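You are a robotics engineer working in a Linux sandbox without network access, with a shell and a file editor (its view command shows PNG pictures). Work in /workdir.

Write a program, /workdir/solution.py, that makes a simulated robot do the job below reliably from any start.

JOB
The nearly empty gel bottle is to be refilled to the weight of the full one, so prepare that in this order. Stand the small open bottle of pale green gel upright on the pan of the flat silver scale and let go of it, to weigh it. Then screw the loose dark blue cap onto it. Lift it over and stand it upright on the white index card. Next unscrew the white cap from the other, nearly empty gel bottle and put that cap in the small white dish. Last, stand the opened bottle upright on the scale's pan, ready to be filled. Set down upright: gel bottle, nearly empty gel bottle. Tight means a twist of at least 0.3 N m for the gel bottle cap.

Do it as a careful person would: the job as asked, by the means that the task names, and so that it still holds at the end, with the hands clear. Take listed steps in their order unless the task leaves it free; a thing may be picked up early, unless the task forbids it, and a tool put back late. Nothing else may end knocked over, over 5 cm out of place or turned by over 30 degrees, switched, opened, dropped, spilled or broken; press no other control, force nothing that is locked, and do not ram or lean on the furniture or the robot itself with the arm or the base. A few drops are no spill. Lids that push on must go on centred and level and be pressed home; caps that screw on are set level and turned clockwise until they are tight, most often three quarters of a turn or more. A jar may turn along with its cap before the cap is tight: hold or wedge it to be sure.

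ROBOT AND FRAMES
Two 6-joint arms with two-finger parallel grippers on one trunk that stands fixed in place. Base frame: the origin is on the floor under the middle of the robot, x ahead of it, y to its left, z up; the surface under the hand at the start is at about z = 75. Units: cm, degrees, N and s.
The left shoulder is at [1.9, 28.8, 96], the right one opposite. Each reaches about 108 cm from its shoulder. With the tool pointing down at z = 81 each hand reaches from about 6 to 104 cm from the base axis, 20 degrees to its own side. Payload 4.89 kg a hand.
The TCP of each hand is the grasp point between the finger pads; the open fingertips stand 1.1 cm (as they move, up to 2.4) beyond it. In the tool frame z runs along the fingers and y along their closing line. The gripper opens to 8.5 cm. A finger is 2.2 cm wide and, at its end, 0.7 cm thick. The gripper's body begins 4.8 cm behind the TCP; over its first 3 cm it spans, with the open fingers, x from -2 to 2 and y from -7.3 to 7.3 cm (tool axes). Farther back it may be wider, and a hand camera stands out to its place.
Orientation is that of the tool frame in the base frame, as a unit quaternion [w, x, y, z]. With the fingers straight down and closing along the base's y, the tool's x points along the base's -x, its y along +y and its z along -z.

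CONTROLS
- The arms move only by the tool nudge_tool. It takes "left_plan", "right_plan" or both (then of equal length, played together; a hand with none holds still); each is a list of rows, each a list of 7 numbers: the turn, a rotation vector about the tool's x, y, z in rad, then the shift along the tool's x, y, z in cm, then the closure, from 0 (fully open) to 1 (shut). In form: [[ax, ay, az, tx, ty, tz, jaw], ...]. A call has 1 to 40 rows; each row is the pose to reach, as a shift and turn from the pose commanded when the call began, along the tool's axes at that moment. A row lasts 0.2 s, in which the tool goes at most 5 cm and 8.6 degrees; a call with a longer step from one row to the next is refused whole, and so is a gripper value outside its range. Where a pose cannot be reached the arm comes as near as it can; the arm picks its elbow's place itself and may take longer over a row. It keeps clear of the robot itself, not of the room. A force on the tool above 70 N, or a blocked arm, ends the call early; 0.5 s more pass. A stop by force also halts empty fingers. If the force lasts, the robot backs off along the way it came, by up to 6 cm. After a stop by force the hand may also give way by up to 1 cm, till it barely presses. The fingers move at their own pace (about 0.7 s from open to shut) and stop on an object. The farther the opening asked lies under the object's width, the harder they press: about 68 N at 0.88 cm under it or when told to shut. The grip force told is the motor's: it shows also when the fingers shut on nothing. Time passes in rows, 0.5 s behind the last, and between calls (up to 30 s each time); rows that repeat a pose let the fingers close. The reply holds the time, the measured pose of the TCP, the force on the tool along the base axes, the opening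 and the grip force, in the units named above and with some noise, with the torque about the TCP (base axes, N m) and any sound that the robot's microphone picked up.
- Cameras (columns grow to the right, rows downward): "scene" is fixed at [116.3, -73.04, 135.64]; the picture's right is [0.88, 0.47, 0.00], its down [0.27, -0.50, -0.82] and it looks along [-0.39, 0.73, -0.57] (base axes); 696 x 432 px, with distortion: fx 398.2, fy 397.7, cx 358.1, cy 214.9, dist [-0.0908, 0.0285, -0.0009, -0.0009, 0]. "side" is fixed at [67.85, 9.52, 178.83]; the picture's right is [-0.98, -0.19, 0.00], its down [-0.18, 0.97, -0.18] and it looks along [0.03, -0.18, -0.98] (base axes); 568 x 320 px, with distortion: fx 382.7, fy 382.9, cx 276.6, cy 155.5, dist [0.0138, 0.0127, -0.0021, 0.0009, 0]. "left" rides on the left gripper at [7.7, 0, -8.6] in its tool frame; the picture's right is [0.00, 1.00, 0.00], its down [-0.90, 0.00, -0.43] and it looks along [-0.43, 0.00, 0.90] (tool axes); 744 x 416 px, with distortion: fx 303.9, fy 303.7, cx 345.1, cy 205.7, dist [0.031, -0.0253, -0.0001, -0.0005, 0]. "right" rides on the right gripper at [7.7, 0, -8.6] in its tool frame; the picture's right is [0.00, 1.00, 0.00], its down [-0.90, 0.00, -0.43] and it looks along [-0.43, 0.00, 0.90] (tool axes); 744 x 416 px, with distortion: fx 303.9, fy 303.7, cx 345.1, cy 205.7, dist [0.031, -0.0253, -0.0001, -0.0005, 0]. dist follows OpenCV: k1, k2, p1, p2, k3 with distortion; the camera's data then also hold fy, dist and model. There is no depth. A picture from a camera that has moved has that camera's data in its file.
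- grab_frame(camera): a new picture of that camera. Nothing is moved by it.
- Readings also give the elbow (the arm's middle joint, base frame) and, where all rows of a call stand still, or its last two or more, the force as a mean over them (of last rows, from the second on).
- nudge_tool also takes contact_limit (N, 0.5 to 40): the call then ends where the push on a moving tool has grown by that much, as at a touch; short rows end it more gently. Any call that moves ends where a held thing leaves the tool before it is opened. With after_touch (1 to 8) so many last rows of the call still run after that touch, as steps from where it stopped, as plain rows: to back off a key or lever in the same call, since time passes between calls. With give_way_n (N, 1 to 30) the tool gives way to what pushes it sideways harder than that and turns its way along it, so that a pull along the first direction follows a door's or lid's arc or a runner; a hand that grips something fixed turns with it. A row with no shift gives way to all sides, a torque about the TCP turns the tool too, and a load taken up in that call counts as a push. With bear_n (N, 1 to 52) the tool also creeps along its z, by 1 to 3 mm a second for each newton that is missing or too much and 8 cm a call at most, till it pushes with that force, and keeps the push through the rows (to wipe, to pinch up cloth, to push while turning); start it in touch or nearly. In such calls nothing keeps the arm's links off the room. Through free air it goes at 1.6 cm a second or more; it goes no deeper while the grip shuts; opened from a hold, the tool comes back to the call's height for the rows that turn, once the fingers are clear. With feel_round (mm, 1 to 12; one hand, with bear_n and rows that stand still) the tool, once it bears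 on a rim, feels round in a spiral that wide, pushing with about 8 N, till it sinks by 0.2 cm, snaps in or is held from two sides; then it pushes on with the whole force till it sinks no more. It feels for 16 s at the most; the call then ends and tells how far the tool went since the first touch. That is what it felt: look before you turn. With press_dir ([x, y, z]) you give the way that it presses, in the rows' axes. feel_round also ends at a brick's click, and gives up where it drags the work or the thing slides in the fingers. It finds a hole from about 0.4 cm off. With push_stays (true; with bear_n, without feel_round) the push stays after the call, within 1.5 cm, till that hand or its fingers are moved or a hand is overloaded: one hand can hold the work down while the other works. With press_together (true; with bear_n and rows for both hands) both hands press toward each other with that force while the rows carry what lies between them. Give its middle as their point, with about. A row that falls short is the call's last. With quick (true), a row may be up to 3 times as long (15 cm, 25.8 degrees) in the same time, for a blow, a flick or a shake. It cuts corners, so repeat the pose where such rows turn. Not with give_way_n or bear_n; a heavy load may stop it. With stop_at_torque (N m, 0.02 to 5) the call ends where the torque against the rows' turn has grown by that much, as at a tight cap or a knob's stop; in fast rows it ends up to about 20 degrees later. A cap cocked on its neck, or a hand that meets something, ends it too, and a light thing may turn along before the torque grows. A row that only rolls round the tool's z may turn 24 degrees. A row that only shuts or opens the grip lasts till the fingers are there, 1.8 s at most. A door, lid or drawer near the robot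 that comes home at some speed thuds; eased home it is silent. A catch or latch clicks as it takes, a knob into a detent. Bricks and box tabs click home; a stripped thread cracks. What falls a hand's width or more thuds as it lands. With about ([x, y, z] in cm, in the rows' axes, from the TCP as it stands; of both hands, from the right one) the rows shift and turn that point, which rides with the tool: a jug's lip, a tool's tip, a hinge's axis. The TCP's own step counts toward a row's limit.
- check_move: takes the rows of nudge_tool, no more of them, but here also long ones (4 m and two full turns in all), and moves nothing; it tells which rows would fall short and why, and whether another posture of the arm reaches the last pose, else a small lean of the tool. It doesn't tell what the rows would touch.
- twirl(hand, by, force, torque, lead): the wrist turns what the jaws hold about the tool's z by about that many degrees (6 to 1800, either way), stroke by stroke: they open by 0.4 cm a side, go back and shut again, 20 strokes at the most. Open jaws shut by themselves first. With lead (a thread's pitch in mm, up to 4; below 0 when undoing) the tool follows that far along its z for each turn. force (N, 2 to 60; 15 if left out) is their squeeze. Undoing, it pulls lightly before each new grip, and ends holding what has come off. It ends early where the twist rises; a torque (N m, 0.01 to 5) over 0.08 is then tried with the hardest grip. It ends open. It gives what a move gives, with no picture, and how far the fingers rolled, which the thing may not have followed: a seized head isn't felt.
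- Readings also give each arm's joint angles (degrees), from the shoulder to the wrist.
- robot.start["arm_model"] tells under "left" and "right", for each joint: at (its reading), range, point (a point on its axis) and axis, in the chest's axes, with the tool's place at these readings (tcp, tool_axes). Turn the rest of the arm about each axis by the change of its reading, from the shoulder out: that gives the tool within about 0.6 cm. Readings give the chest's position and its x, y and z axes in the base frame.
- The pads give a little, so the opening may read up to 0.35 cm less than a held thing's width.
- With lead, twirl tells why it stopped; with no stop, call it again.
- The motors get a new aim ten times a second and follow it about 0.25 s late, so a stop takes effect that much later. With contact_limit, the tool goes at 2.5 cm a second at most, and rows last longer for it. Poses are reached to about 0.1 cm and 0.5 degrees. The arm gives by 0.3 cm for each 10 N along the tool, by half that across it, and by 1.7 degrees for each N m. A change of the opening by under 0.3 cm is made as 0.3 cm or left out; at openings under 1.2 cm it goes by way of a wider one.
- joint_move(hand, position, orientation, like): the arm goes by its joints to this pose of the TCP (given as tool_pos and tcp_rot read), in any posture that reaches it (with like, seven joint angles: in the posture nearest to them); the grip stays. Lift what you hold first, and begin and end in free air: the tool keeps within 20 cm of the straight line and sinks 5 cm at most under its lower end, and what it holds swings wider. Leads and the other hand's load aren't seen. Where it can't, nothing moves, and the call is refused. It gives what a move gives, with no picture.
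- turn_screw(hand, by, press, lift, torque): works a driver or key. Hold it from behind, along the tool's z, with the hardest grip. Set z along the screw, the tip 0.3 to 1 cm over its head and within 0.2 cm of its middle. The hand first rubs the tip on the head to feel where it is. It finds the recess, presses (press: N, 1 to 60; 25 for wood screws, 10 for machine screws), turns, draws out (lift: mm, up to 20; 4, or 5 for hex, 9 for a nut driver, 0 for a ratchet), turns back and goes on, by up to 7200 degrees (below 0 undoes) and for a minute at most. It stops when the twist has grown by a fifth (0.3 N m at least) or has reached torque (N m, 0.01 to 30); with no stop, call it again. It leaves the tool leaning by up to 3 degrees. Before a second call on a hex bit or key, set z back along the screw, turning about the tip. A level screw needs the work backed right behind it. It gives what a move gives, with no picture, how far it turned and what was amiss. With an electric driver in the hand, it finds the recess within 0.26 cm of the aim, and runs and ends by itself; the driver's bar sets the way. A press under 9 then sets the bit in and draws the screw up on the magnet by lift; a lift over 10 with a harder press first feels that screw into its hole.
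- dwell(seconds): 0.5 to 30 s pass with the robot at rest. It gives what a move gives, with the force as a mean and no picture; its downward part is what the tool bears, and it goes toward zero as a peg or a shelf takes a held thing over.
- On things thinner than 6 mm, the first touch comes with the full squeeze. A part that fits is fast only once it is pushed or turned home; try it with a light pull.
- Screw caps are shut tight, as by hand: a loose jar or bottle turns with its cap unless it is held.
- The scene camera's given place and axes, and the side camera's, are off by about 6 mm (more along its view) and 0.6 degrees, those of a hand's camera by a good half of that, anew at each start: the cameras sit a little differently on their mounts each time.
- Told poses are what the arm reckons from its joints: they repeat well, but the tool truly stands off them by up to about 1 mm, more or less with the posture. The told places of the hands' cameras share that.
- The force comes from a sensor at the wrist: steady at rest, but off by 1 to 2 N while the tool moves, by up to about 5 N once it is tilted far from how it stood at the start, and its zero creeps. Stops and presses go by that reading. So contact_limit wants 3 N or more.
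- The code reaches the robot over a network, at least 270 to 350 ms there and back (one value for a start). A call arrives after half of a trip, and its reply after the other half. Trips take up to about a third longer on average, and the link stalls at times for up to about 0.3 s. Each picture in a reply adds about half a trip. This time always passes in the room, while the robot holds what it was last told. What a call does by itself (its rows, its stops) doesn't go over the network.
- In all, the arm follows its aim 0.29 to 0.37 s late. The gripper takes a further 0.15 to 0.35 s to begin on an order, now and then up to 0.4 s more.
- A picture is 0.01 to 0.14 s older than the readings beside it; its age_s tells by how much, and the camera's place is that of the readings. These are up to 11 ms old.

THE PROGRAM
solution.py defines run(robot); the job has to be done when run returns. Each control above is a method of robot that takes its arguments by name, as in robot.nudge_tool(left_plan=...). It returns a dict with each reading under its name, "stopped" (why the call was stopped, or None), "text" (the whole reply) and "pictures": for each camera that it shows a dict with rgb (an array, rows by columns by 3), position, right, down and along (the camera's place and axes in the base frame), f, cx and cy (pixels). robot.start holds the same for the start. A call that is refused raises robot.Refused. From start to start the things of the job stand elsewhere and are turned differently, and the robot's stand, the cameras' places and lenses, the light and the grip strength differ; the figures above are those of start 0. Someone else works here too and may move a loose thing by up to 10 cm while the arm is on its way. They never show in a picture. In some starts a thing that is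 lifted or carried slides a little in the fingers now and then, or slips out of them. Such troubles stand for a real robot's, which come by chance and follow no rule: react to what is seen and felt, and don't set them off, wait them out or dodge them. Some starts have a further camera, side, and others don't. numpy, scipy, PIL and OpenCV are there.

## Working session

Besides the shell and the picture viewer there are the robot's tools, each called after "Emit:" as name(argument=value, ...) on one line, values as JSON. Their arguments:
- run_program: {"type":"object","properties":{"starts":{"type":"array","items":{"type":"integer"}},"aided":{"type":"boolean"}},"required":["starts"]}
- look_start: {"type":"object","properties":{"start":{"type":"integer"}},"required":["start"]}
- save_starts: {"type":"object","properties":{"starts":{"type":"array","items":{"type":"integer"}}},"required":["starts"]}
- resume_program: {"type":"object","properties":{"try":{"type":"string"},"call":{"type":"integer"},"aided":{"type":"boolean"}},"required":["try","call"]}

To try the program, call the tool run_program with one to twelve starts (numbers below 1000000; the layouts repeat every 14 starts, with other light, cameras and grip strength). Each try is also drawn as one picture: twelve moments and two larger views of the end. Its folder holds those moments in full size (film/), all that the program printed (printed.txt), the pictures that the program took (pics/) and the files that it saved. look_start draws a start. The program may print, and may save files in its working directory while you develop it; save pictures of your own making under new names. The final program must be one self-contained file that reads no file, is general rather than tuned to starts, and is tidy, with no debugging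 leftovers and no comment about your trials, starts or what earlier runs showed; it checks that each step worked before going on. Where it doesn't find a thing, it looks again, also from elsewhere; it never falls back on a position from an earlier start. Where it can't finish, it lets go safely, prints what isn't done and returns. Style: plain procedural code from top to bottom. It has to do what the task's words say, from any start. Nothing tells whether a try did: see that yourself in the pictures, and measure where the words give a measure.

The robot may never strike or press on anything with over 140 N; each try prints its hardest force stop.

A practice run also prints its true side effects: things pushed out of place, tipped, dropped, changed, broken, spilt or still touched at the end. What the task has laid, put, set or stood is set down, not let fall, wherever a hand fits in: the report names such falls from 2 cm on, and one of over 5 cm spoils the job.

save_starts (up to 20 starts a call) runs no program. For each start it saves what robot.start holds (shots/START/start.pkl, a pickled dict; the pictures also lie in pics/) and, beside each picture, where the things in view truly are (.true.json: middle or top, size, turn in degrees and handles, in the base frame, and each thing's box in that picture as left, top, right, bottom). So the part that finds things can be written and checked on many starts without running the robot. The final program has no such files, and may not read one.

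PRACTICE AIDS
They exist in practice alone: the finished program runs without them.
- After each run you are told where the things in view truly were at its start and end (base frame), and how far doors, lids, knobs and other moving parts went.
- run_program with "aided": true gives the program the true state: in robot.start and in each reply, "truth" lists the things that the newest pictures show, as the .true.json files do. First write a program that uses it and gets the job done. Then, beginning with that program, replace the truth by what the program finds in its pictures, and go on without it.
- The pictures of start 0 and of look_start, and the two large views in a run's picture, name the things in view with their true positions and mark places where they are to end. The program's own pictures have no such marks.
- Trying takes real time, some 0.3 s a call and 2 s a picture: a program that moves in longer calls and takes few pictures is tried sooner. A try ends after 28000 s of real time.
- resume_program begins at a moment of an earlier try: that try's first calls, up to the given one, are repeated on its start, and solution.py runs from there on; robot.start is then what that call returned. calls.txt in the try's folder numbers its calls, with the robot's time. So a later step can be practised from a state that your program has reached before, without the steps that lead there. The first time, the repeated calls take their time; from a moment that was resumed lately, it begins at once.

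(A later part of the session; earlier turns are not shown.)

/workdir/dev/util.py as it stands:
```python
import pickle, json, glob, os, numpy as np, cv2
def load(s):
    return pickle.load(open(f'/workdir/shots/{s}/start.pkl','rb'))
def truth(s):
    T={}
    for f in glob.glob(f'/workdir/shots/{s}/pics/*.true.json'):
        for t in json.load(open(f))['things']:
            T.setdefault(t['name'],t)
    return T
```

```bash
cd /workdir/dev; python3 -c "
from util import *
for cam,name in (('scene','m_scene'),('right','m_right'),('left','m_left')):
  for part in range(2):
    ims=[]
    for s in range(part*8,part*8+8):
        S=load(s)
        im=cv2.resize(S['pictures'][cam]['rgb'][...,::-1],(744,420))
        im=im.copy();cv2.putText(im,str(s),(5,25),0,1,(0,255,255),2)
        ims.append(im)
    M=np.vstack([np.hstack(ims[i:i+2]) for i in range(0,8,2)])
    cv2.imwrite(f'{name}{part}.png',M)
for s in range(20):
    S=load(s)
    print(s,[(c,p['rgb'].shape[:2],p['f'],np.round(p['position']).tolist()) for c,p in S['pictures'].items()])
"
```

```text
0 [('scene', (432, 696), 398.2, [116.0, -73.0, 136.0]), ('right', (416, 744), 303.9, [62.0, -32.0, 111.0]), ('left', (416, 744), 303.9, [47.0, 13.0, 121.0]), ('side', (320, 568), 382.7, [68.0, 10.0, 179.0])]
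1 [('scene', (432, 696), 505.4, [104.0, 57.0, 151.0]), ('right', (416, 744), 303.9, [46.0, -16.0, 117.0]), ('left', (416, 744), 303.9, [45.0, 18.0, 119.0]), ('side', (320, 568), 323.5, [54.0, 8.0, 177.0])]
2 [('scene', (432, 696), 504.4, [124.0, 41.0, 138.0]), ('right', (416, 744), 303.9, [54.0, -29.0, 118.0]), ('left', (416, 744), 303.9, [50.0, 15.0, 118.0]), ('side', (320, 568), 330.4, [83.0, -29.0, 179.0])]
3 [('scene', (432, 696), 417.5, [76.0, 60.0, 155.0]), ('right', (416, 744), 303.9, [47.0, -13.0, 118.0]), ('left', (416, 744), 303.9, [44.0, 23.0, 115.0]), ('side', (320, 568), 371.1, [68.0, -3.0, 175.0])]
4 [('scene', (432, 696), 472.0, [140.0, 5.0, 151.0]), ('right', (416, 744), 303.9, [48.0, -56.0, 110.0]), ('left', (416, 744), 303.9, [52.0, 11.0, 114.0]), ('side', (320, 568), 431.4, [47.0, -18.0, 176.0])]
5 [('scene', (432, 696), 424.2, [116.0, 30.0, 154.0]), ('right', (416, 744), 303.9, [49.0, -23.0, 112.0]), ('left', (416, 744), 303.9, [48.0, 30.0, 118.0]), ('side', (320, 568), 289.8, [71.0, -4.0, 176.0])]
6 [('scene', (432, 696), 493.4, [107.0, 31.0, 157.0]), ('right', (416, 744), 303.9, [56.0, -35.0, 112.0]), ('left', (416, 744), 303.9, [47.0, 14.0, 114.0]), ('side', (320, 568), 378.5, [64.0, -24.0, 176.0])]
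7 [('scene', (432, 696), 543.6, [77.0, -52.0, 159.0]), ('right', (416, 744), 303.9, [46.0, -27.0, 117.0]), ('left', (416, 744), 303.9, [52.0, 23.0, 120.0]), ('side', (320, 568), 338.6, [91.0, 29.0, 174.0])]
8 [('scene', (432, 696), 425.6, [97.0, 61.0, 146.0]), ('right', (416, 744), 303.9, [53.0, -37.0, 113.0]), ('left', (416, 744), 303.9, [44.0, 22.0, 114.0]), ('side', (320, 568), 290.3, [63.0, -9.0, 180.0])]
9 [('scene', (432, 696), 417.1, [110.0, -60.0, 140.0]), ('right', (416, 744), 303.9, [44.0, -32.0, 110.0]), ('left', (416, 744), 303.9, [46.0, 14.0, 119.0]), ('side', (320, 568), 288.4, [91.0, -3.0, 174.0])]
10 [('scene', (432, 696), 410.0, [110.0, -62.0, 134.0]), ('right', (416, 744), 303.9, [49.0, -22.0, 117.0]), ('left', (416, 744), 303.9, [51.0, 21.0, 120.0]), ('side', (320, 568), 319.4, [84.0, -24.0, 173.0])]
11 [('scene', (432, 696), 455.9, [133.0, -26.0, 137.0]), ('right', (416, 744), 303.9, [44.0, -30.0, 119.0]), ('left', (416, 744), 303.9, [58.0, 20.0, 112.0]), ('side', (320, 568), 257.7, [56.0, 2.0, 176.0])]
12 [('scene', (432, 696), 502.8, [117.0, 32.0, 145.0]), ('right', (416, 744), 303.9, [55.0, -49.0, 118.0]), ('left', (416, 744), 303.9, [48.0, 7.0, 112.0]), ('side', (320, 568), 399.6, [95.0, -25.0, 172.0])]
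13 [('scene', (432, 696), 543.6, [135.0, 67.0, 158.0]), ('right', (416, 744), 303.9, [59.0, -35.0, 117.0]), ('left', (416, 744), 303.9, [53.0, 21.0, 118.0]), ('side', (320, 568), 246.0, [56.0, -7.0, 182.0])]
14 [('scene', (432, 696), 461.0, [106.0, 42.0, 152.0]), ('right', (416, 744), 303.9, [60.0, -33.0, 114.0]), ('left', (416, 744), 303.9, [47.0, 11.0, 115.0]), ('side', (320, 568), 314.5, [82.0, -43.0, 174.0])]
15 [('scene', (432, 696), 399.4, [125.0, -36.0, 138.0]), ('right', (416, 744), 303.9, [44.0, -21.0, 121.0]), ('left', (416, 744), 303.9, [45.0, 20.0, 121.0]), ('side', (320, 568), 308.4, [78.0, 4.0, 177.0])]
16 [('scene', (432, 696), 500.5, [128.0, -31.0, 153.0]), ('right', (416, 744), 303.9, [53.0, -30.0, 114.0]), ('left', (416, 744), 303.9, [45.0, 18.0, 119.0]), ('side', (320, 568), 430.1, [88.0, -37.0, 213.0])]
17 [('scene', (432, 696), 495.1, [120.0, -31.0, 135.0]), ('right', (416, 744), 303.9, [45.0, -20.0, 120.0]), ('left', (416, 744), 303.9, [56.0, 29.0, 119.0]), ('side', (320, 568), 383.8, [74.0, 5.0, 175.0])]
18 [('scene', (432, 696), 461.8, [138.0, 14.0, 145.0]), ('right', (416, 744), 303.9, [46.0, -42.0, 112.0]), ('left', (416, 744), 303.9, [48.0, 6.0, 115.0]), ('side', (320, 568), 372.7, [97.0, -19.0, 177.0])]
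19 [('scene', (432, 696), 407.2, [112.0, -20.0, 154.0]), ('right', (416, 744), 303.9, [46.0, -15.0, 115.0]), ('left', (416, 744), 303.9, [53.0, 27.0, 116.0]), ('side', (320, 568), 333.5, [63.0, 6.0, 178.0])]
```

View /workdir/dev/m_scene0.png

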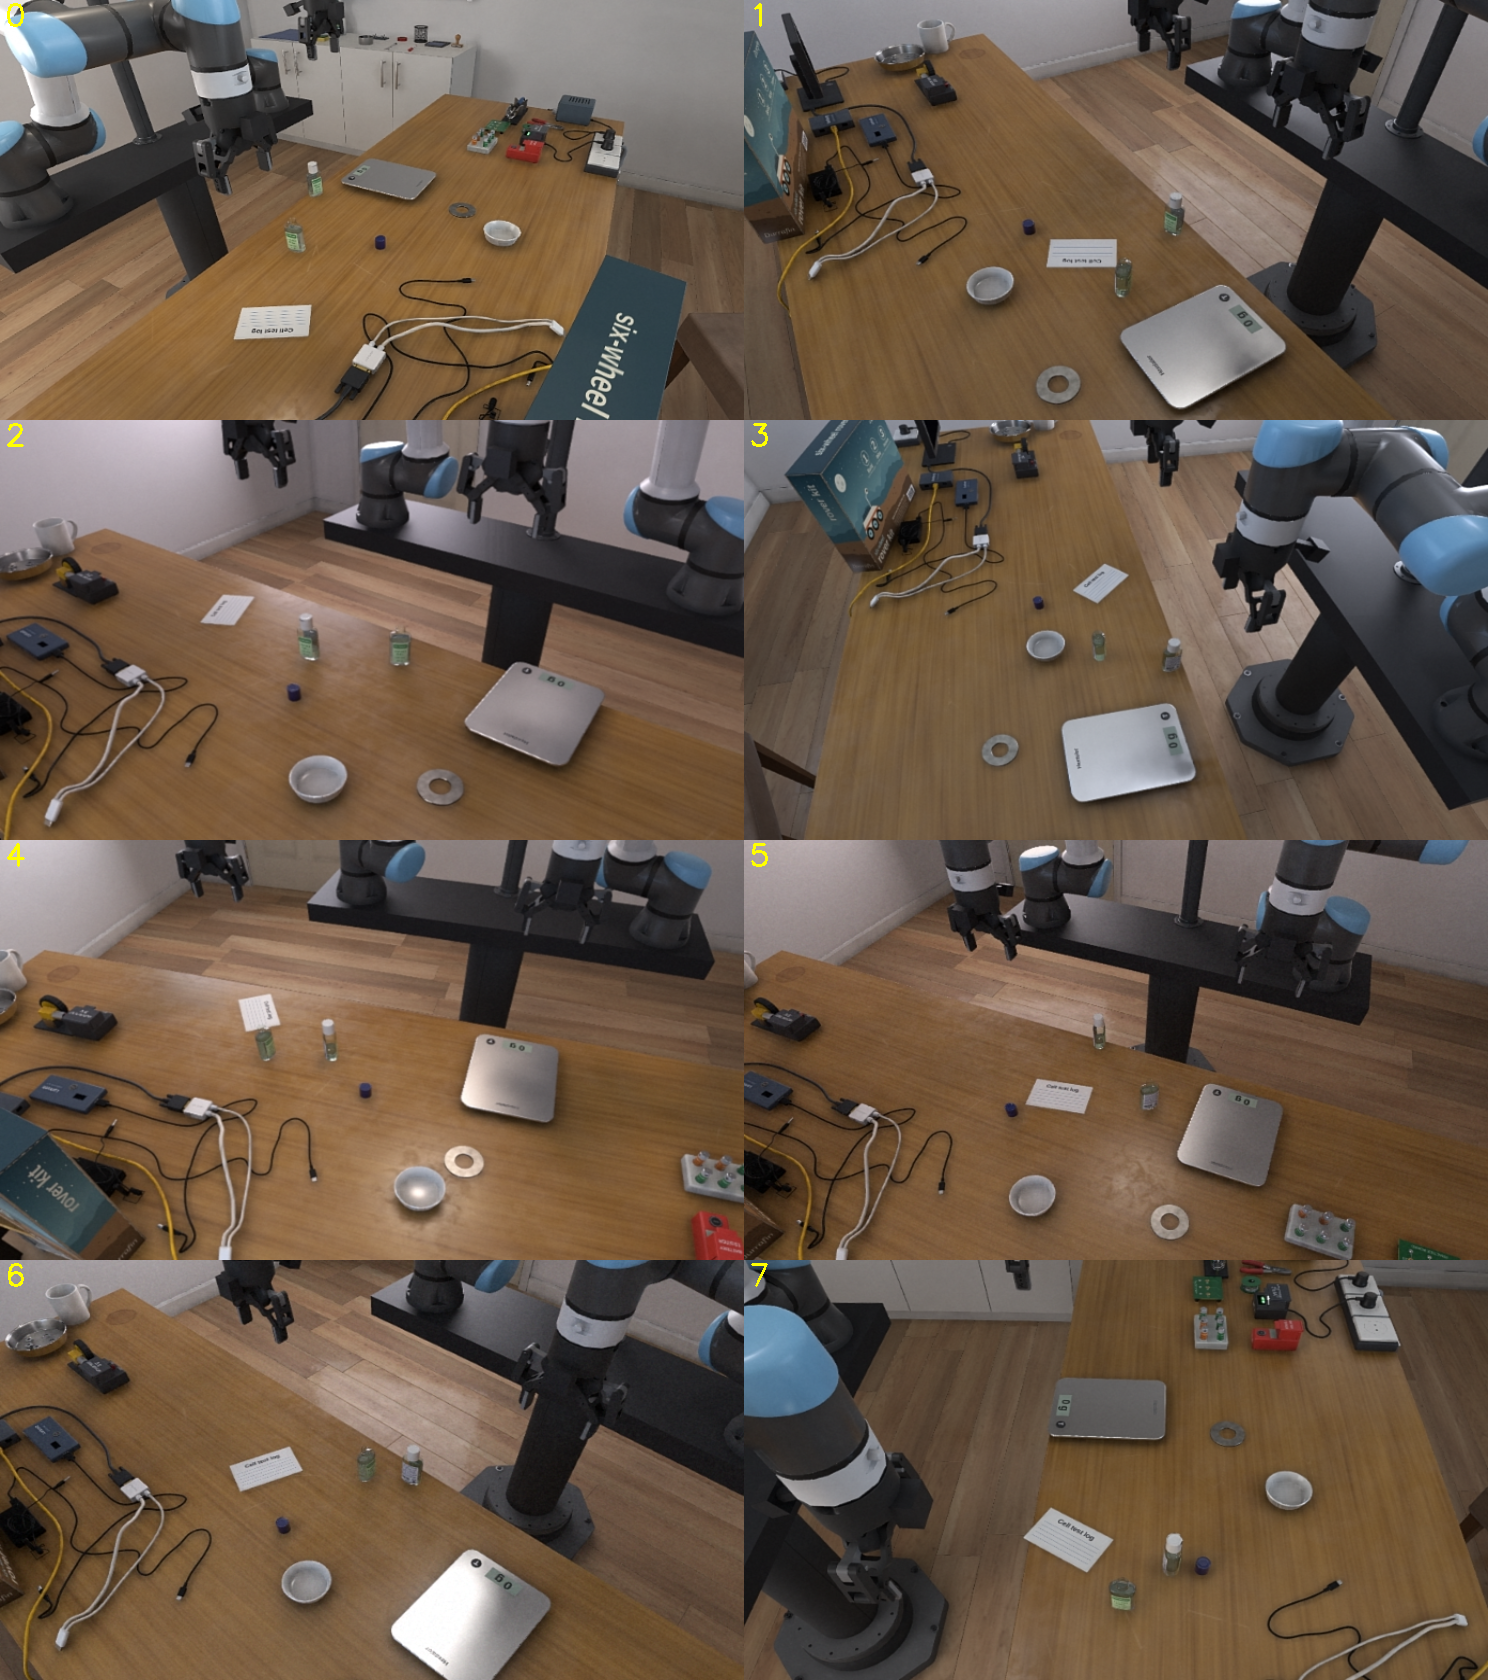

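View /workdir/dev/m_right0.png

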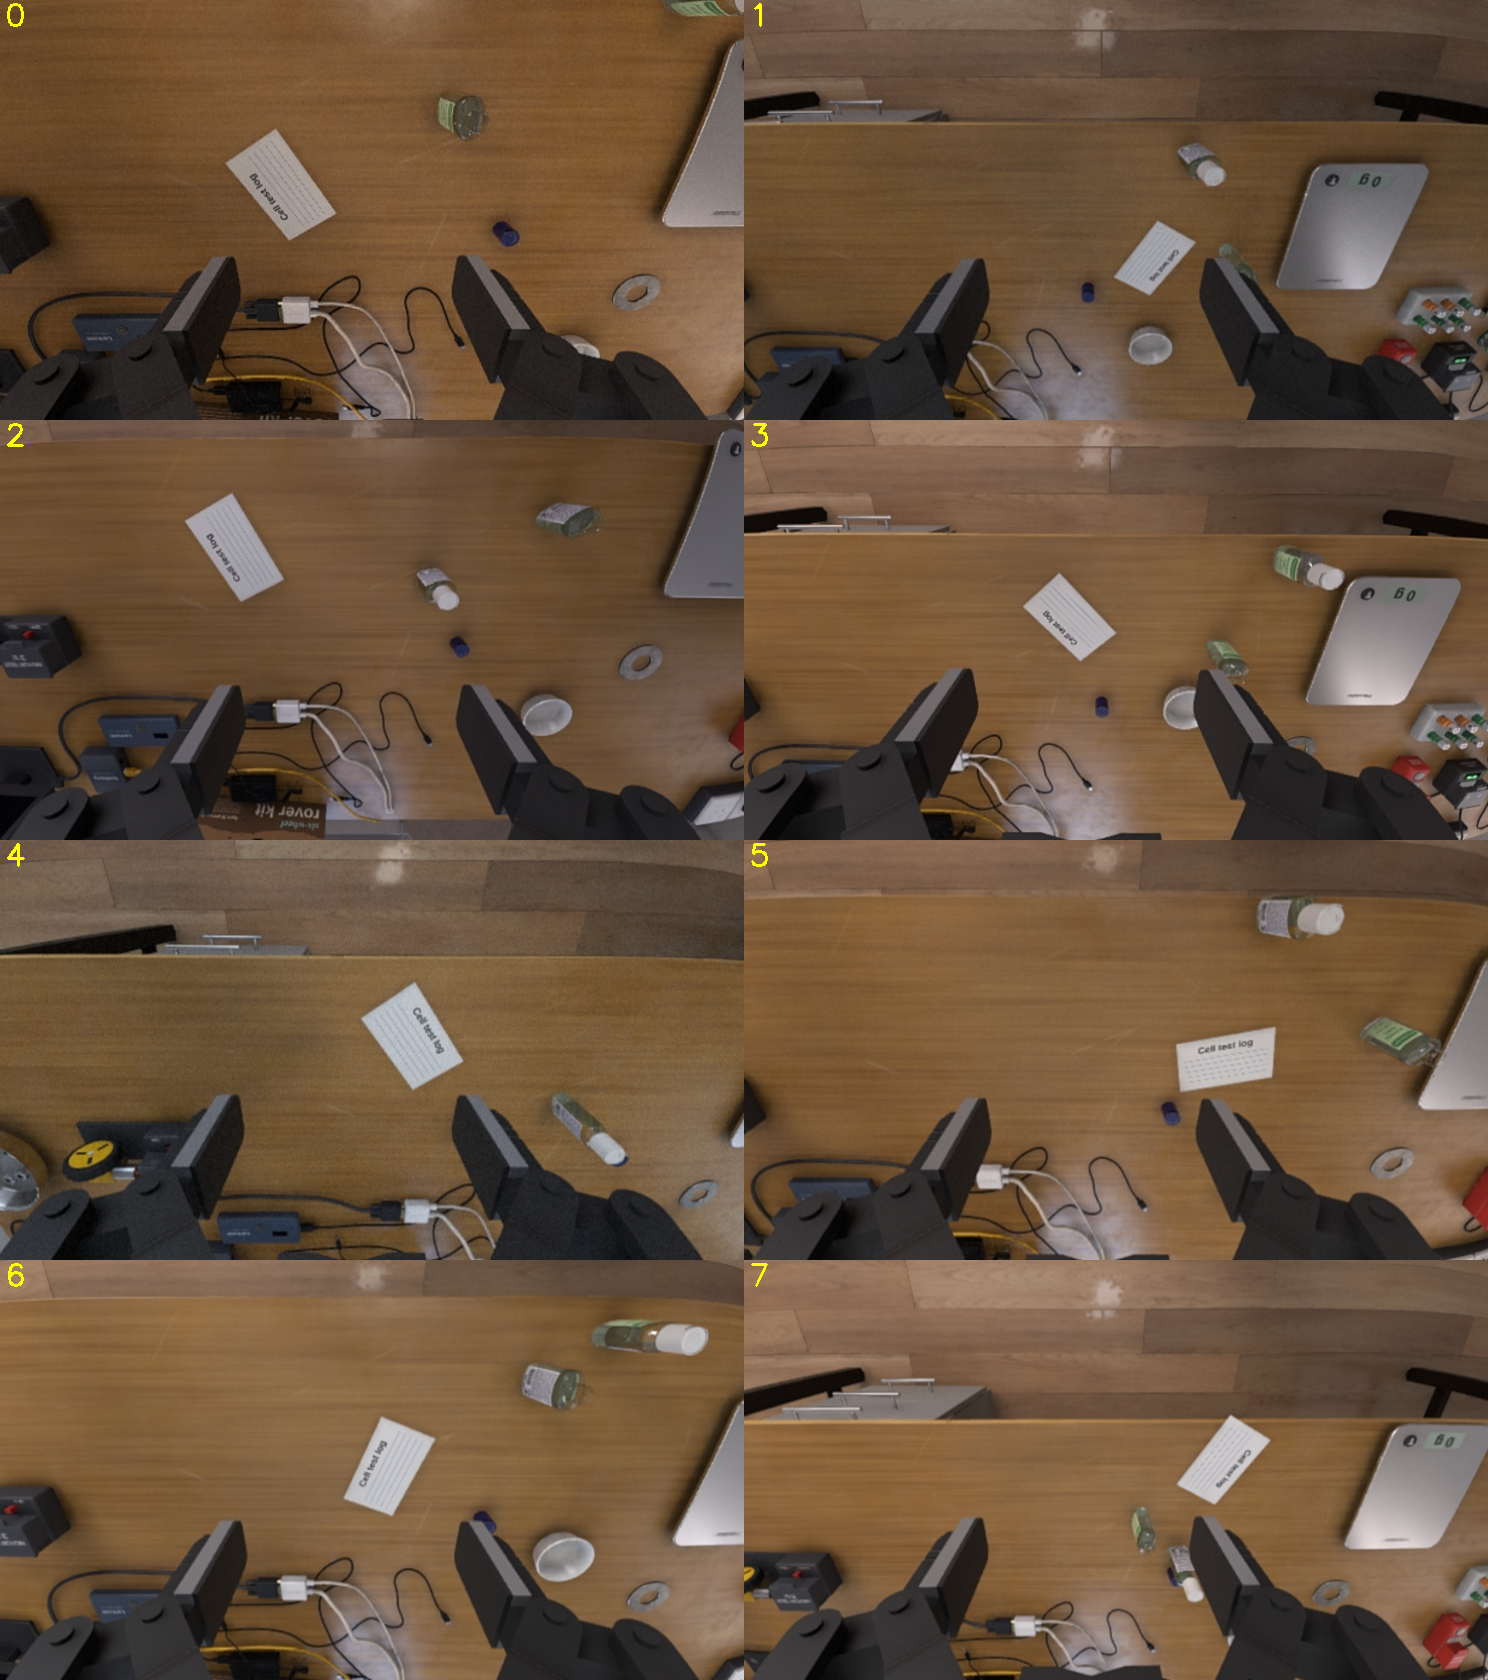

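```bash
cd /workdir/dev; cat > kin.py <<'E'
import numpy as np
from scipy.spatial.transform import Rotation as Rot
from util import *
S=load(0); AM=S['arm_model']; CH=np.array(S['chest position'])
def fk(hand,q,pts=False):
    m=AM[hand]; R=np.eye(3); t=np.zeros(3); P=[];A=[]
    for i in range(7):
        a=np.array(m['axis'][i]); p=np.array(m['point'][i])
        P.append(R@p+t+CH);A.append(R@a)
        if not a.any(): continue
        Ri=Rot.from_rotvec(a/np.linalg.norm(a)*np.radians(q[i]-m['at'][i])).as_matrix()
        t=t+R@(p-Ri@p); R=R@Ri
    p=R@np.array(m['tcp'])+t+CH; RR=R@np.array(m['tool_axes']).T
    return (p,RR,np.array(P),np.array(A)) if pts else (p,RR)
def ik(hand,p,R,q0):
    q=np.array(q0,float); rng=np.array(AM[hand]['range'])
    for it in range(100):
        pp,RR,P,A=fk(hand,q,True)
        e=np.r_[p-pp,30*Rot.from_matrix(R@RR.T).as_rotvec()]
        if np.linalg.norm(e)<0.02: break
        J=np.vstack([np.cross(A,pp-P).T,30*A.T])
        dq=J.T@np.linalg.solve(J@J.T+2*np.eye(6),e)
        dq*=min(1,0.3/np.abs(dq).max())
        q=np.clip(q+np.degrees(dq),rng[:,0],rng[:,1])
    return q,np.linalg.norm(e)
def orient(az,tilt):
    # tool z leans by tilt from straight down toward azimuth az; camera (tool +x) on the near/low side for az=0 -> x=-X
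    return Rot.from_euler('z',az,degrees=True).as_matrix()@Rot.from_euler('y',-tilt,degrees=True).as_matrix()@np.diag([-1.,1,-1])
E
python3 -c "
from kin import *
np.set_printoptions(precision=1,suppress=True,linewidth=150)
for s in (1,4,9):
    T=load(s)
    for h in ('left','right'):
        print(fk(h,T[h+'_joint angles'])[0],T[h+'_tool_pos'])
print(orient(0,30))
flip=np.diag([-1.,-1,1])
print('left holder')
for p in ([60,5,79],[70,0,79],[84,25,81],[60,25,81],[67,32,81],[72,10,81],[55,0,79]):
  for az in (-20,-45,-60):
    R=orient(az,80)@flip
    for q0 in ([10,20,0,110,45,-60,0],):
        q,e=ik('left',np.array(p,float),R,q0); print(p,az,q,round(e,2),fk('left',q,True)[2][4:6].tolist() and fk('left',q,True)[2][4:6].ravel())
print('right reach')
for p in ([104.4,3.9,78],[100.1,13.4,78],[84,25,84],[87,-16,78],[70,10,86],[60,20,86]):
  az=np.degrees(np.arctan2(p[1]+42,p[0]-6))
  for tilt in range(0,80,5):
    q,e=ik('right',np.array(p,float),orient(az,tilt),AM['right']['at'])
    if e<0.1: print(p,az,tilt,q,fk('right',q,True)[2][3:6].ravel());break
"
```

```text
[ 53.   18.4 110.1] [52.99, 18.37, 110.1]
[ 53.8 -15.6 108.9] [53.82, -15.62, 108.84]
[ 60.   11.2 105.7] [59.97, 11.11, 105.67]
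[ 55.6 -56.2 101.7] [55.65, -56.19, 101.78]
[ 54.2  14.5 110.8] [54.16, 14.52, 110.88]
[ 51.8 -31.9 101.8] [51.8, -31.94, 101.69]
[[-0.9  0.   0.5]
 [ 0.   1.   0. ]
 [-0.5  0.  -0.9]]
left holder
[60, 5, 79] -20 [ 24.1  39.1   0.  117.5  56.5 -94.1   0.7] 0.0 [44.4 24.  93.1 39.2 12.4 93.1]
[60, 5, 79] -45 [ 10.   39.1   0.  117.8  54.7 -55.6  -6.9] 0.0 [47.4 34.  93.  45.2 21.5 93. ]
[60, 5, 79] -60 [  4.   41.9   0.  111.2  45.5 -35.2 -14.5] 0.0 [52.  38.1 92.7 51.1 25.4 92.7]
[70, 0, 79] -20 [ 24.7  46.9   0.   97.8  44.7 -94.6   0.8] 0.0 [54.5 19.  93.1 49.2  7.4 93.1]
[70, 0, 79] -45 [ 13.6  47.    0.   97.7  43.  -59.1  -6.1] 0.01 [58.1 28.7 93.  55.1 16.4 93. ]
[70, 0, 79] -60 [  8.5  50.2   0.   90.7  35.1 -39.6 -12.3] 0.0 [62.7 32.8 92.8 60.8 20.2 92.8]
[84, 25, 81] -20 [ -4.7  47.2   0.   92.4  38.7 -65.7  -4.6] 0.01 [62.4 46.  95.  63.5 33.3 95. ]
[84, 25, 81] -45 [-12.5  53.3   0.   79.6  24.8 -33.8 -15.3] 0.0 [67.4 54.9 94.7 70.2 42.5 94.7]
[84, 25, 81] -60 [-14.8  63.    0.   60.9  -0.1 -18.1 -32.6] 0.0 [74.2 59.4 93.5 77.5 47.1 93.5]
[60, 25, 81] -20 [ -8.4  30.2   0.  134.2  63.1 -62.   -5.4] 0.0 [37.7 46.  95.  39.5 33.4 95. ]
[60, 25, 81] -45 [-20.9  34.9   0.  123.7  45.2 -26.  -21.2] 0.0 [42.3 55.1 94.4 46.8 43.3 94.4]
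[60, 25, 81] -60 [-23.4  46.1   0.  106.8   5.8 -11.9 -56.6] 0.0 [50.7 60.6 90.6 55.8 49.  90.6]
[67, 32, 81] -20 [-17.5  33.9   0.  124.1  55.4 -53.1  -7.6] 0.0 [42.8 52.9 95.  46.7 40.8 95. ]
[67, 32, 81] -45 [-26.3  41.2   0.  109.1  31.5 -21.1 -27.1] 0.0 [48.8 62.4 94.  54.5 51.  94. ]
[67, 32, 81] -60 [-27.7  56.6   0.   88.1 -22.5 -10.3 -76.9] 0.01 [57.8 68.4 87.4 63.7 57.2 87.4]
[72, 10, 81] -20 [ 13.   41.5   0.  105.3  46.8 -83.1  -1.2] 0.0 [54.2 30.1 95.1 51.3 17.8 95.1]
[72, 10, 81] -45 [  2.   43.5   0.  101.   41.  -47.8  -9.2] 0.0 [57.9 39.5 94.9 57.5 26.8 94.9]
[72, 10, 81] -60 [ -2.2  48.2   0.   91.3  28.8 -29.4 -18.2] 0.0 [63.1 43.5 94.6 63.6 30.8 94.6]
[55, 0, 79] -20 [  33.7   39.3    0.   117.    56.  -103.5    2.4] 0.01 [41.1 17.7 93.  34.1  7.2 93. ]
[55, 0, 79] -45 [ 18.9  38.    0.  120.6  57.5 -64.3  -4.9] 0.01 [44.1 28.3 93.  40.  16.2 93. ]
[55, 0, 79] -60 [ 11.7  39.8   0.  116.1  51.1 -42.7 -11. ] 0.01 [48.1 32.6 92.9 45.6 20.1 92.9]
right reach
[84, 25, 84] 40.6617332085718 30 [ 32.2  80.7   0.   13.5 124.   85.8  -7.4] [ 41.1 -19.1 102.9  74.2   1.7 100.   67.5  12.5 100. ]
[87, -16, 78] 17.79598892393038 0 [  8.7  61.6   0.   49.3 111.   90.   -9.1] [ 42.8 -35.6 116.2  79.  -30.1 102.2  77.1 -17.5 102.2]
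[70, 10, 86] 39.0938588862295 0 [ 29.7  52.9   0.   54.2 107.1  90.   -9.4] [ 35.1 -24.6 121.7  67.6  -6.  110.2  61.3   5.  110.2]
[60, 20, 86] 48.94518622903756 0 [ 39.6  52.5   0.   54.9 107.4  90.   -9.4] [ 31.5 -20.  121.9  60.4   3.8 110.2  52.3  13.6 110.2]
```

```bash
cd /workdir; cat > dev/base.py <<'E'
import numpy as np, cv2
from scipy.spatial.transform import Rotation as Rot
np.set_printoptions(precision=2,suppress=True,linewidth=170)
ST={}
def keep(r):
    ST['r']=r
    if 'truth' in r:
        for t in r['truth'] if isinstance(r['truth'],list) else r['truth'].get('things',[]):
            ST.setdefault('T',{})[t['name']]=t
    return r
def pose(h):
    r=ST['r'];w,x,y,z=r[h+'_tcp_rot']
    return np.array(r[h+'_tool_pos'],float),Rot.from_quat([x,y,z,w]).as_matrix()
def orient(az,tilt=0,flip=False):
    R=Rot.from_euler('z',az,degrees=True).as_matrix()@Rot.from_euler('y',-tilt,degrees=True).as_matrix()@np.diag([-1.,1,-1])
    return R@np.diag([-1.,-1,1]) if flip else R
def quat(R):
    x,y,z,w=Rot.from_matrix(R).as_quat();return [float(w),float(x),float(y),float(z)]
JAW={'left':0.,'right':0.}
def move(robot,h,p=None,R=None,jaw=None,step=3.0,hold=1,**kw):
    p0,R0=pose(h)
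    p=p0 if p is None else np.array(p,float);R=R0 if R is None else R
    if jaw is not None: JAW[h]=jaw
    d=R0.T@(p-p0);w=Rot.from_matrix(R0.T@R).as_rotvec()
    n=max(1,int(np.ceil(max(np.linalg.norm(d)/step,np.degrees(np.linalg.norm(w))/8))))
    rows=[[*map(float,w*k/n),*map(float,d*k/n),JAW[h]] for k in range(1,n+1)]
    rows+= [rows[-1]]*hold
    r=keep(robot.nudge_tool(**{h+'_plan':rows},**kw))
    if r['stopped']: print('stopped',r['stopped'])
    return r
def show(h,tag=''):
    r=ST['r'];print(tag,h,'t',r['clock'],r[h+'_tool_pos'],r[h+'_tcp_rot'],'F',r[h+'_wrist_force'],'M',r[h+'_wrist_torque'],'w',r[h+'_gripper_width'],r[h+'_grasp_force'],r[h+'_joint angles'])
E
cat > dev/e1.py <<'E'
def run(robot):
    keep(robot.start); print(type(robot.start['truth']), str(robot.start['truth'])[:300])
    T=ST['T']
    r=move(robot,'left',[55,35,112]); print(r['text']); print(list(r['pictures']), list(r))
    for name in ['hand gel bottle','nearly empty gel bottle']:
        c=np.array(T[name]['centre']); 
        for az,z in ((0,95),(90,95),(-90,90)):
            move(robot,'right',[c[0],c[1],z],orient(az)); show('right')
            r=keep(robot.grab_frame(camera='right'))
        move(robot,'right',[c[0],c[1],98],orient(0))
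    print(r['text'])
    c=np.array(T['gel bottle cap']['centre'])
    move(robot,'right',[c[0],c[1],98],orient(0))
    move(robot,'right',[c[0],c[1],82],orient(0)); keep(robot.grab_frame(camera='right'))
    move(robot,'right',[c[0],c[1]-20,102],orient(0))
    r=keep(robot.joint_move(hand='left',position=[65,15,100],orientation=quat(orient(-45,75,True)),like=[5,30,0,110,45,-50,-8])); print(r['text'])
    keep(robot.grab_frame(camera='scene'))
    keep(robot.grab_frame(camera='left'))
    keep(robot.grab_frame(camera='side'))
E
cat dev/base.py dev/e1.py > solution.py
```

```text
(no output)
```

Emit:
run_program(starts=[2], aided=true)

```text
start 2: the program crashed; ended at 7 s after 3 calls; force stops 0; side effects: none; picture: runs/002_start2/film.png
truly, at the start (base frame, cm): hand gel bottle middle [58.0, -1.9, 79.4], turned 124.0 degrees; parts scale pan top [59.6, 25.0, 76.8], turned -90.0 degrees; index card middle [62.4, -44.1, 75.1], turned -154.0 degrees; nearly empty gel bottle middle [66.1, -17.0, 79.4], turned 100.0 degrees; white gel bottle cap middle [66.1, -17.0, 83.6], turned 100.0 degrees; small dish middle [90.2, 5.7, 76.3], turned 69.0 degrees; white press top middle [66.1, -17.0, 85.0], turned to 0.0 degrees (shut 0.0, open 20.0); parts scale tare button middle [49.2, 19.5, 76.9], slid to -0.0 (shut 0.0, open 0.2); parts scale middle [57.8, 25.0, 75.9], turned -90.0 degrees; blue press top middle [77.0, -11.0, 77.4], turned to 0.0 degrees (shut 0.0, open 20.0); gel bottle cap middle [77.0, -11.0, 76.0], turned -90.0 degrees; large steel washer middle [80.7, 19.9, 75.2], turned -90.0 degrees
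truly, at the end (base frame, cm): hand gel bottle middle [58.0, -1.9, 79.4], turned 124.0 degrees; parts scale pan top [59.6, 25.0, 76.8], turned -90.0 degrees; index card middle [62.4, -44.1, 75.1], turned -154.0 degrees; nearly empty gel bottle middle [66.1, -17.0, 79.4], turned 100.0 degrees; white gel bottle cap middle [66.1, -17.0, 83.6], turned 100.0 degrees; small dish middle [90.2, 5.7, 76.3], turned 69.0 degrees; white press top middle [66.1, -17.0, 85.0], turned to 0.0 degrees (shut 0.0, open 20.0); blue press top middle [77.0, -11.0, 77.4], turned to 0.0 degrees (shut 0.0, open 20.0); gel bottle cap middle [77.0, -11.0, 76.0], turned -90.0 degrees; parts scale tare button middle [49.2, 19.5, 76.9], slid to -0.0 (shut 0.0, open 0.2); parts scale middle [57.8, 25.0, 75.9], turned -90.0 degrees; large steel washer middle [80.7, 19.9, 75.2], turned -90.0 degrees; rechargeable battery middle [78.7, 47.9, 77.8], turned 95.0 degrees; rechargeable battery middle [78.7, 51.5, 77.8], turned 58.0 degrees
truly, parts that move: white press top turns from 0 (shut) to 20 (open) degrees: 0 at the start, 0 to 0 on the way, 0 at the end; parts scale tare button slides from 0 (shut) to 2 (open) mm: -0 at the start, -0 to -0 on the way, -0 at the end; blue press top turns from 0 (shut) to 20 (open) degrees: 0 at the start, 0 to 0 on the way, 0 at the end
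<class 'list'> [{'name': 'hand gel bottle', 'centre': [58.0, -1.9, 79.4], 'size': [3.8, 2.5, 8.9], 'yaw': 124.0, 'tilt': 0, 'foot_top_z': [75.0, 83.9]}, {'name': 'parts scale pan', 'top': [59.6, 25.0, 76.8], 'size': [14.6, 14.0], 'yaw': -90.0}, {'name': 'index card', 'centre': [62.4, -44.1, 75.1], 'size': [12.7, 7
clock: 2.6
left_tool_pos: [54.97, 35.03, 111.98]
left_tcp_rot: [0.0, 0.0, 1.0, -0.001]
left_wrist_force: [0.5, 0.0, -0.5]
left_wrist_torque: [0.0, 0.08, 0.02]
left_gripper_width: 8.51
left_grasp_force: 0.1
left_joint angles: [-7.6, -2.0, 0.0, 95.4, 93.3, 89.9, -7.6]
left_elbow: [4.59, 41.1, 138.5]
right_tool_pos: [61.32, -28.77, 109.82]
right_tcp_rot: [0.0, 0.0, 1.0, 0.0]
right_wrist_force: [0.0, 0.0, -0.1]
right_wrist_torque: [0.0, -0.01, -0.01]
right_gripper_width: 8.51
right_grasp_force: 0.1
right_joint angles: [-0.2, 8.5, 0.0, 87.4, 95.9, 90.0, -0.2]
right_elbow: [12.31, -41.3, 137.98]
left joints allow a turn about the tool's z of: [160.0, -180.0]
chest position: [-0.0, -0.0, 96.0]
chest axes: [[1.0, 0.0001, 0.0], [-0.0001, 1.0, 0.0], [0.0, 0.0, 1.0]]
[] ['stopped', 'text', 'clock', 'left_tool_pos', 'left_tcp_rot', 'left_wrist_force', 'left_wrist_torque', 'left_gripper_width', 'left_grasp_force', 'left_joint angles', 'left_elbow', 'right_tool_pos', 'right_tcp_rot', 'right_wrist_force', 'right_wrist_torque', 'right_gripper_width', 'right_grasp_force', 'right_joint angles', 'right_elbow', "left joints allow a turn about the tool's z of", 'chest position', 'chest axes', 'truth', 'pictures']
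 right t 6.0 [57.99, -1.85, 94.98] [0.0, 0.0, 1.0, 0.0] F [-0.3, -0.2, 0.6] M [0.05, -0.06, 0.0] w 8.51 0.1 [25.9, 25.3, 0.0, 87.5, 112.9, 90.0, 25.9]
Traceback (most recent call last):
  File "solution.py", line 40, in run
    move(robot,'right',[c[0],c[1],z],orient(az)); show('right')
    ~~~~^^^^^^^^^^^^^^^^^^^^^^^^^^^^^^^^^^^^^^^^
  File "solution.py", line 21, in move
    p0,R0=pose(h)
          ~~~~^^^
  File "solution.py", line 12, in pose
    r=ST['r'];w,x,y,z=r[h+'_tcp_rot']
                      ~^^^^^^^^^^^^^^
KeyError: 'right_tcp_rot'
```

```bash
cd /workdir; sed -i "s/    ST\['r'\]=r/    ST.setdefault('r',{}).update(r)/" dev/base.py; cat dev/base.py dev/e1.py > solution.py; ls -R runs | head -40; cat runs/002_start2/calls.txt
```

```text
runs:
002_start2

runs/002_start2:
calls.txt
film
film.png
pics
printed.txt
solution.py

runs/002_start2/film:
00_0s.png
01_0s.png
02_0s.png
03_6s.png
04_6s.png
05_6s.png
06_6s.png
07_6s.png
08_6s.png
09_7s.png
10_7s.png
11_7s.png

runs/002_start2/pics:
000_left.json
000_left.png
000_right.json
000_right.png
000_scene.json
000_scene.png
000_side.json
000_side.png
004_right.json
004_right.png
1 2.6 s nudge_tool
2 6.0 s nudge_tool
3 6.3 s grab_frame
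```

Emit:
run_program(starts=[2], aided=true)

```text
start 2: the program ran to its end; ended at 51 s after 23 calls; force stops 0; side effects: none; picture: runs/003_start2/film.png
truly, at the start (base frame, cm): hand gel bottle middle [58.0, -1.9, 79.4], turned 124.0 degrees; parts scale pan top [59.6, 25.0, 76.8], turned -90.0 degrees; index card middle [62.4, -44.1, 75.1], turned -154.0 degrees; nearly empty gel bottle middle [66.1, -17.0, 79.4], turned 100.0 degrees; white gel bottle cap middle [66.1, -17.0, 83.6], turned 100.0 degrees; small dish middle [90.2, 5.7, 76.3], turned 69.0 degrees; white press top middle [66.1, -17.0, 85.0], turned to 0.0 degrees (shut 0.0, open 20.0); parts scale tare button middle [49.2, 19.5, 76.9], slid to -0.0 (shut 0.0, open 0.2); parts scale middle [57.8, 25.0, 75.9], turned -90.0 degrees; blue press top middle [77.0, -11.0, 77.4], turned to 0.0 degrees (shut 0.0, open 20.0); gel bottle cap middle [77.0, -11.0, 76.0], turned -90.0 degrees; large steel washer middle [80.7, 19.9, 75.2], turned -90.0 degrees
truly, at the end (base frame, cm): hand gel bottle middle [58.0, -1.9, 79.4], turned 124.0 degrees; parts scale pan top [59.6, 25.0, 76.8], turned -90.0 degrees; index card middle [62.4, -44.1, 75.1], turned -154.0 degrees; nearly empty gel bottle middle [66.1, -17.0, 79.4], turned 100.0 degrees; white gel bottle cap middle [66.1, -17.0, 83.6], turned 100.0 degrees; small dish middle [90.2, 5.7, 76.3], turned 69.0 degrees; white press top middle [66.1, -17.0, 85.0], turned to 0.0 degrees (shut 0.0, open 20.0); parts scale middle [57.8, 25.0, 75.9], turned -90.0 degrees; parts scale tare button middle [49.2, 19.5, 76.9], slid to -0.0 (shut 0.0, open 0.2); large steel washer middle [80.7, 19.9, 75.2], turned -90.0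 degrees; video adapter middle [90.2, -38.6, 75.9], turned 0.0 degrees; blue press top middle [77.0, -11.0, 77.4], turned to 0.0 degrees (shut 0.0, open 20.0); monitor lead plug middle [90.2, -44.1, 75.8], turned 0.0 degrees; front thumb screw middle [88.9, -46.0, 75.8], turned to 0.0 degrees (shut 0.0, open 720.0); gel bottle cap middle [77.0, -11.0, 76.0], turned -90.0 degrees; back thumb screw middle [91.4, -46.0, 75.8], turned to 0.0 degrees (shut 0.0, open 720.0)
truly, parts that move: white press top turns from 0 (shut) to 20 (open) degrees: 0 at the start, 0 to 0 on the way, 0 at the end; parts scale tare button slides from 0 (shut) to 2 (open) mm: -0 at the start, -0 to -0 on the way, -0 at the end; blue press top turns from 0 (shut) to 20 (open) degrees: 0 at the start, 0 to 0 on the way, 0 at the end; front thumb screw turns from 0 (shut) to 720 (open) degrees: 0 at the start, 0 to 0 on the way, 0 at the end; back thumb screw turns from 0 (shut) to 720 (open) degrees: 0 at the start, 0 to 0 on the way, 0 at the end
ight_wrist_force: [0.2, 0.0, 0.0]
right_wrist_torque: [0.0, 0.03, 0.0]
right_gripper_width: 8.51
right_grasp_force: 0.1
right_joint angles: [-0.2, 8.5, 0.0, 87.4, 95.9, 90.0, -0.2]
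right_elbow: [12.31, -41.3, 137.98]
left joints allow a turn about the tool's z of: [160.0, -180.0]
chest position: [-0.0, -0.0, 96.0]
chest axes: [[1.0, 0.0001, 0.0], [-0.0001, 1.0, 0.0], [0.0, 0.0, 1.0]]
[] ['stopped', 'text', 'clock', 'left_tool_pos', 'left_tcp_rot', 'left_wrist_force', 'left_wrist_torque', 'left_gripper_width', 'left_grasp_force', 'left_joint angles', 'left_elbow', 'right_tool_pos', 'right_tcp_rot', 'right_wrist_force', 'right_wrist_torque', 'right_gripper_width', 'right_grasp_force', 'right_joint angles', 'right_elbow', "left joints allow a turn about the tool's z of", 'chest position', 'chest axes', 'truth', 'pictures']
 right t 6.0 [57.99, -1.87, 94.97] [0.0, 0.0, 1.0, 0.0] F [-0.3, -0.2, 0.6] M [0.05, -0.05, 0.0] w 8.51 0.1 [25.9, 25.3, 0.0, 87.5, 112.9, 90.0, 25.9]
 right t 10.1 [58.0, -1.88, 94.98] [0.0, 0.707, -0.707, -0.001] F [0.0, -0.7, 0.0] M [0.11, -0.01, -0.01] w 8.51 0.1 [25.8, 25.3, 0.0, 87.5, 112.8, 89.9, -64.2]
 right t 16.4 [58.03, -1.91, 90.06] [0.003, 0.707, 0.707, -0.002] F [-0.2, 0.1, 0.5] M [-0.02, -0.02, 0.0] w 8.51 0.0 [26.0, 28.3, 0.0, 90.9, 119.1, 90.4, 116.0]
 right t 23.0 [66.16, -16.97, 94.98] [-0.002, -0.003, 1.0, 0.001] F [-0.4, 0.0, 0.1] M [0.0, -0.04, -0.01] w 8.51 0.1 [10.7, 24.7, 0.0, 88.4, 113.0, 89.9, 10.4]
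 right t 27.0 [66.12, -16.99, 95.0] [-0.001, -0.706, 0.708, 0.0] F [-0.1, -0.3, 0.2] M [0.04, 0.0, 0.0] w 8.51 0.0 [10.8, 24.7, 0.0, 88.5, 113.0, 90.1, -79.1]
 right t 33.3 [66.17, -17.03, 89.93] [0.0, 0.708, 0.707, 0.0] F [0.1, -0.8, 0.7] M [0.11, 0.01, 0.01] w 8.51 0.2 [10.7, 27.7, 0.0, 92.1, 119.8, 90.0, 100.8]
taken
clock: 49.7
left_tool_pos: [64.95, 15.04, 99.99]
left_tcp_rot: [0.233, 0.733, -0.304, 0.563]
left_wrist_force: [0.5, -1.6, 1.8]
left_wrist_torque: [0.24, 0.14, 0.2]
left_gripper_width: 8.51
left_grasp_force: 0.1
left_joint angles: [-4.0, 16.9, 0.0, 105.7, 10.5, -43.2, -16.6]
left_elbow: [18.39, 42.24, 136.7]
right_tool_pos: [76.93, -31.01, 102.0]
right_tcp_rot: [0.001, -0.002, 1.0, 0.0]
right_wrist_force: [0.2, -0.2, 0.7]
right_wrist_torque: [0.03, 0.04, -0.02]
right_gripper_width: 8.51
right_grasp_force: 0.1
right_joint angles: [-1.9, 30.8, 0.0, 68.4, 99.3, 90.0, -2.2]
right_elbow: [27.8, -42.0, 132.49]
chest position: [-0.0, -0.0, 96.0]
chest axes: [[1.0, 0.0, 0.0], [0.0, 1.0, 0.0], [0.0, 0.0, 1.0]]
```

```bash
cd /workdir; cat > dev/mont.py <<'E'
import sys,cv2,numpy as np,glob
def mont(files,out,cols=2,size=(744,420),crop=None):
    ims=[]
    for f in files:
        im=cv2.imread(f)
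        if crop: im=im[crop[1]:crop[3],crop[0]:crop[2]]
        im=cv2.resize(im,size,interpolation=cv2.INTER_CUBIC);cv2.putText(im,f.split('/')[-1][:-4],(5,20),0,0.6,(0,255,255),1);ims.append(im)
    while len(ims)%cols: ims.append(ims[0]*0)
    cv2.imwrite(out,np.vstack([np.hstack(ims[i:i+cols]) for i in range(0,len(ims),cols)]))
if __name__=='__main__':
    mont(sys.argv[1:],'/workdir/dev/m.png')
E
ls runs/003_start2/pics/*.png; python3 dev/mont.py $(ls runs/003_start2/pics/*.png | grep -v /000_ | head -10); cat runs/003_start2/calls.txt
```

```text
runs/003_start2/pics/000_left.png
runs/003_start2/pics/000_right.png
runs/003_start2/pics/000_scene.png
runs/003_start2/pics/000_side.png
runs/003_start2/pics/004_right.png
runs/003_start2/pics/006_right.png
runs/003_start2/pics/009_right.png
runs/003_start2/pics/013_right.png
runs/003_start2/pics/015_right.png
runs/003_start2/pics/018_right.png
runs/003_start2/pics/023_right.png
runs/003_start2/pics/027_scene.png
runs/003_start2/pics/028_left.png
runs/003_start2/pics/029_side.png
1 2.6 s nudge_tool
2 6.0 s nudge_tool
3 6.3 s grab_frame
4 10.1 s nudge_tool
5 10.4 s grab_frame
6 16.4 s nudge_tool
7 16.7 s grab_frame
8 20.5 s nudge_tool
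9 23.0 s nudge_tool
10 23.3 s grab_frame
11 27.0 s nudge_tool
12 27.4 s grab_frame
13 33.3 s nudge_tool
14 33.6 s grab_frame
15 37.4 s nudge_tool
16 39.6 s nudge_tool
17 42.0 s nudge_tool
18 42.3 s grab_frame
19 45.7 s nudge_tool
20 49.7 s joint_move
21 50.0 s grab_frame
22 50.5 s grab_frame
23 51.0 s grab_frame
```

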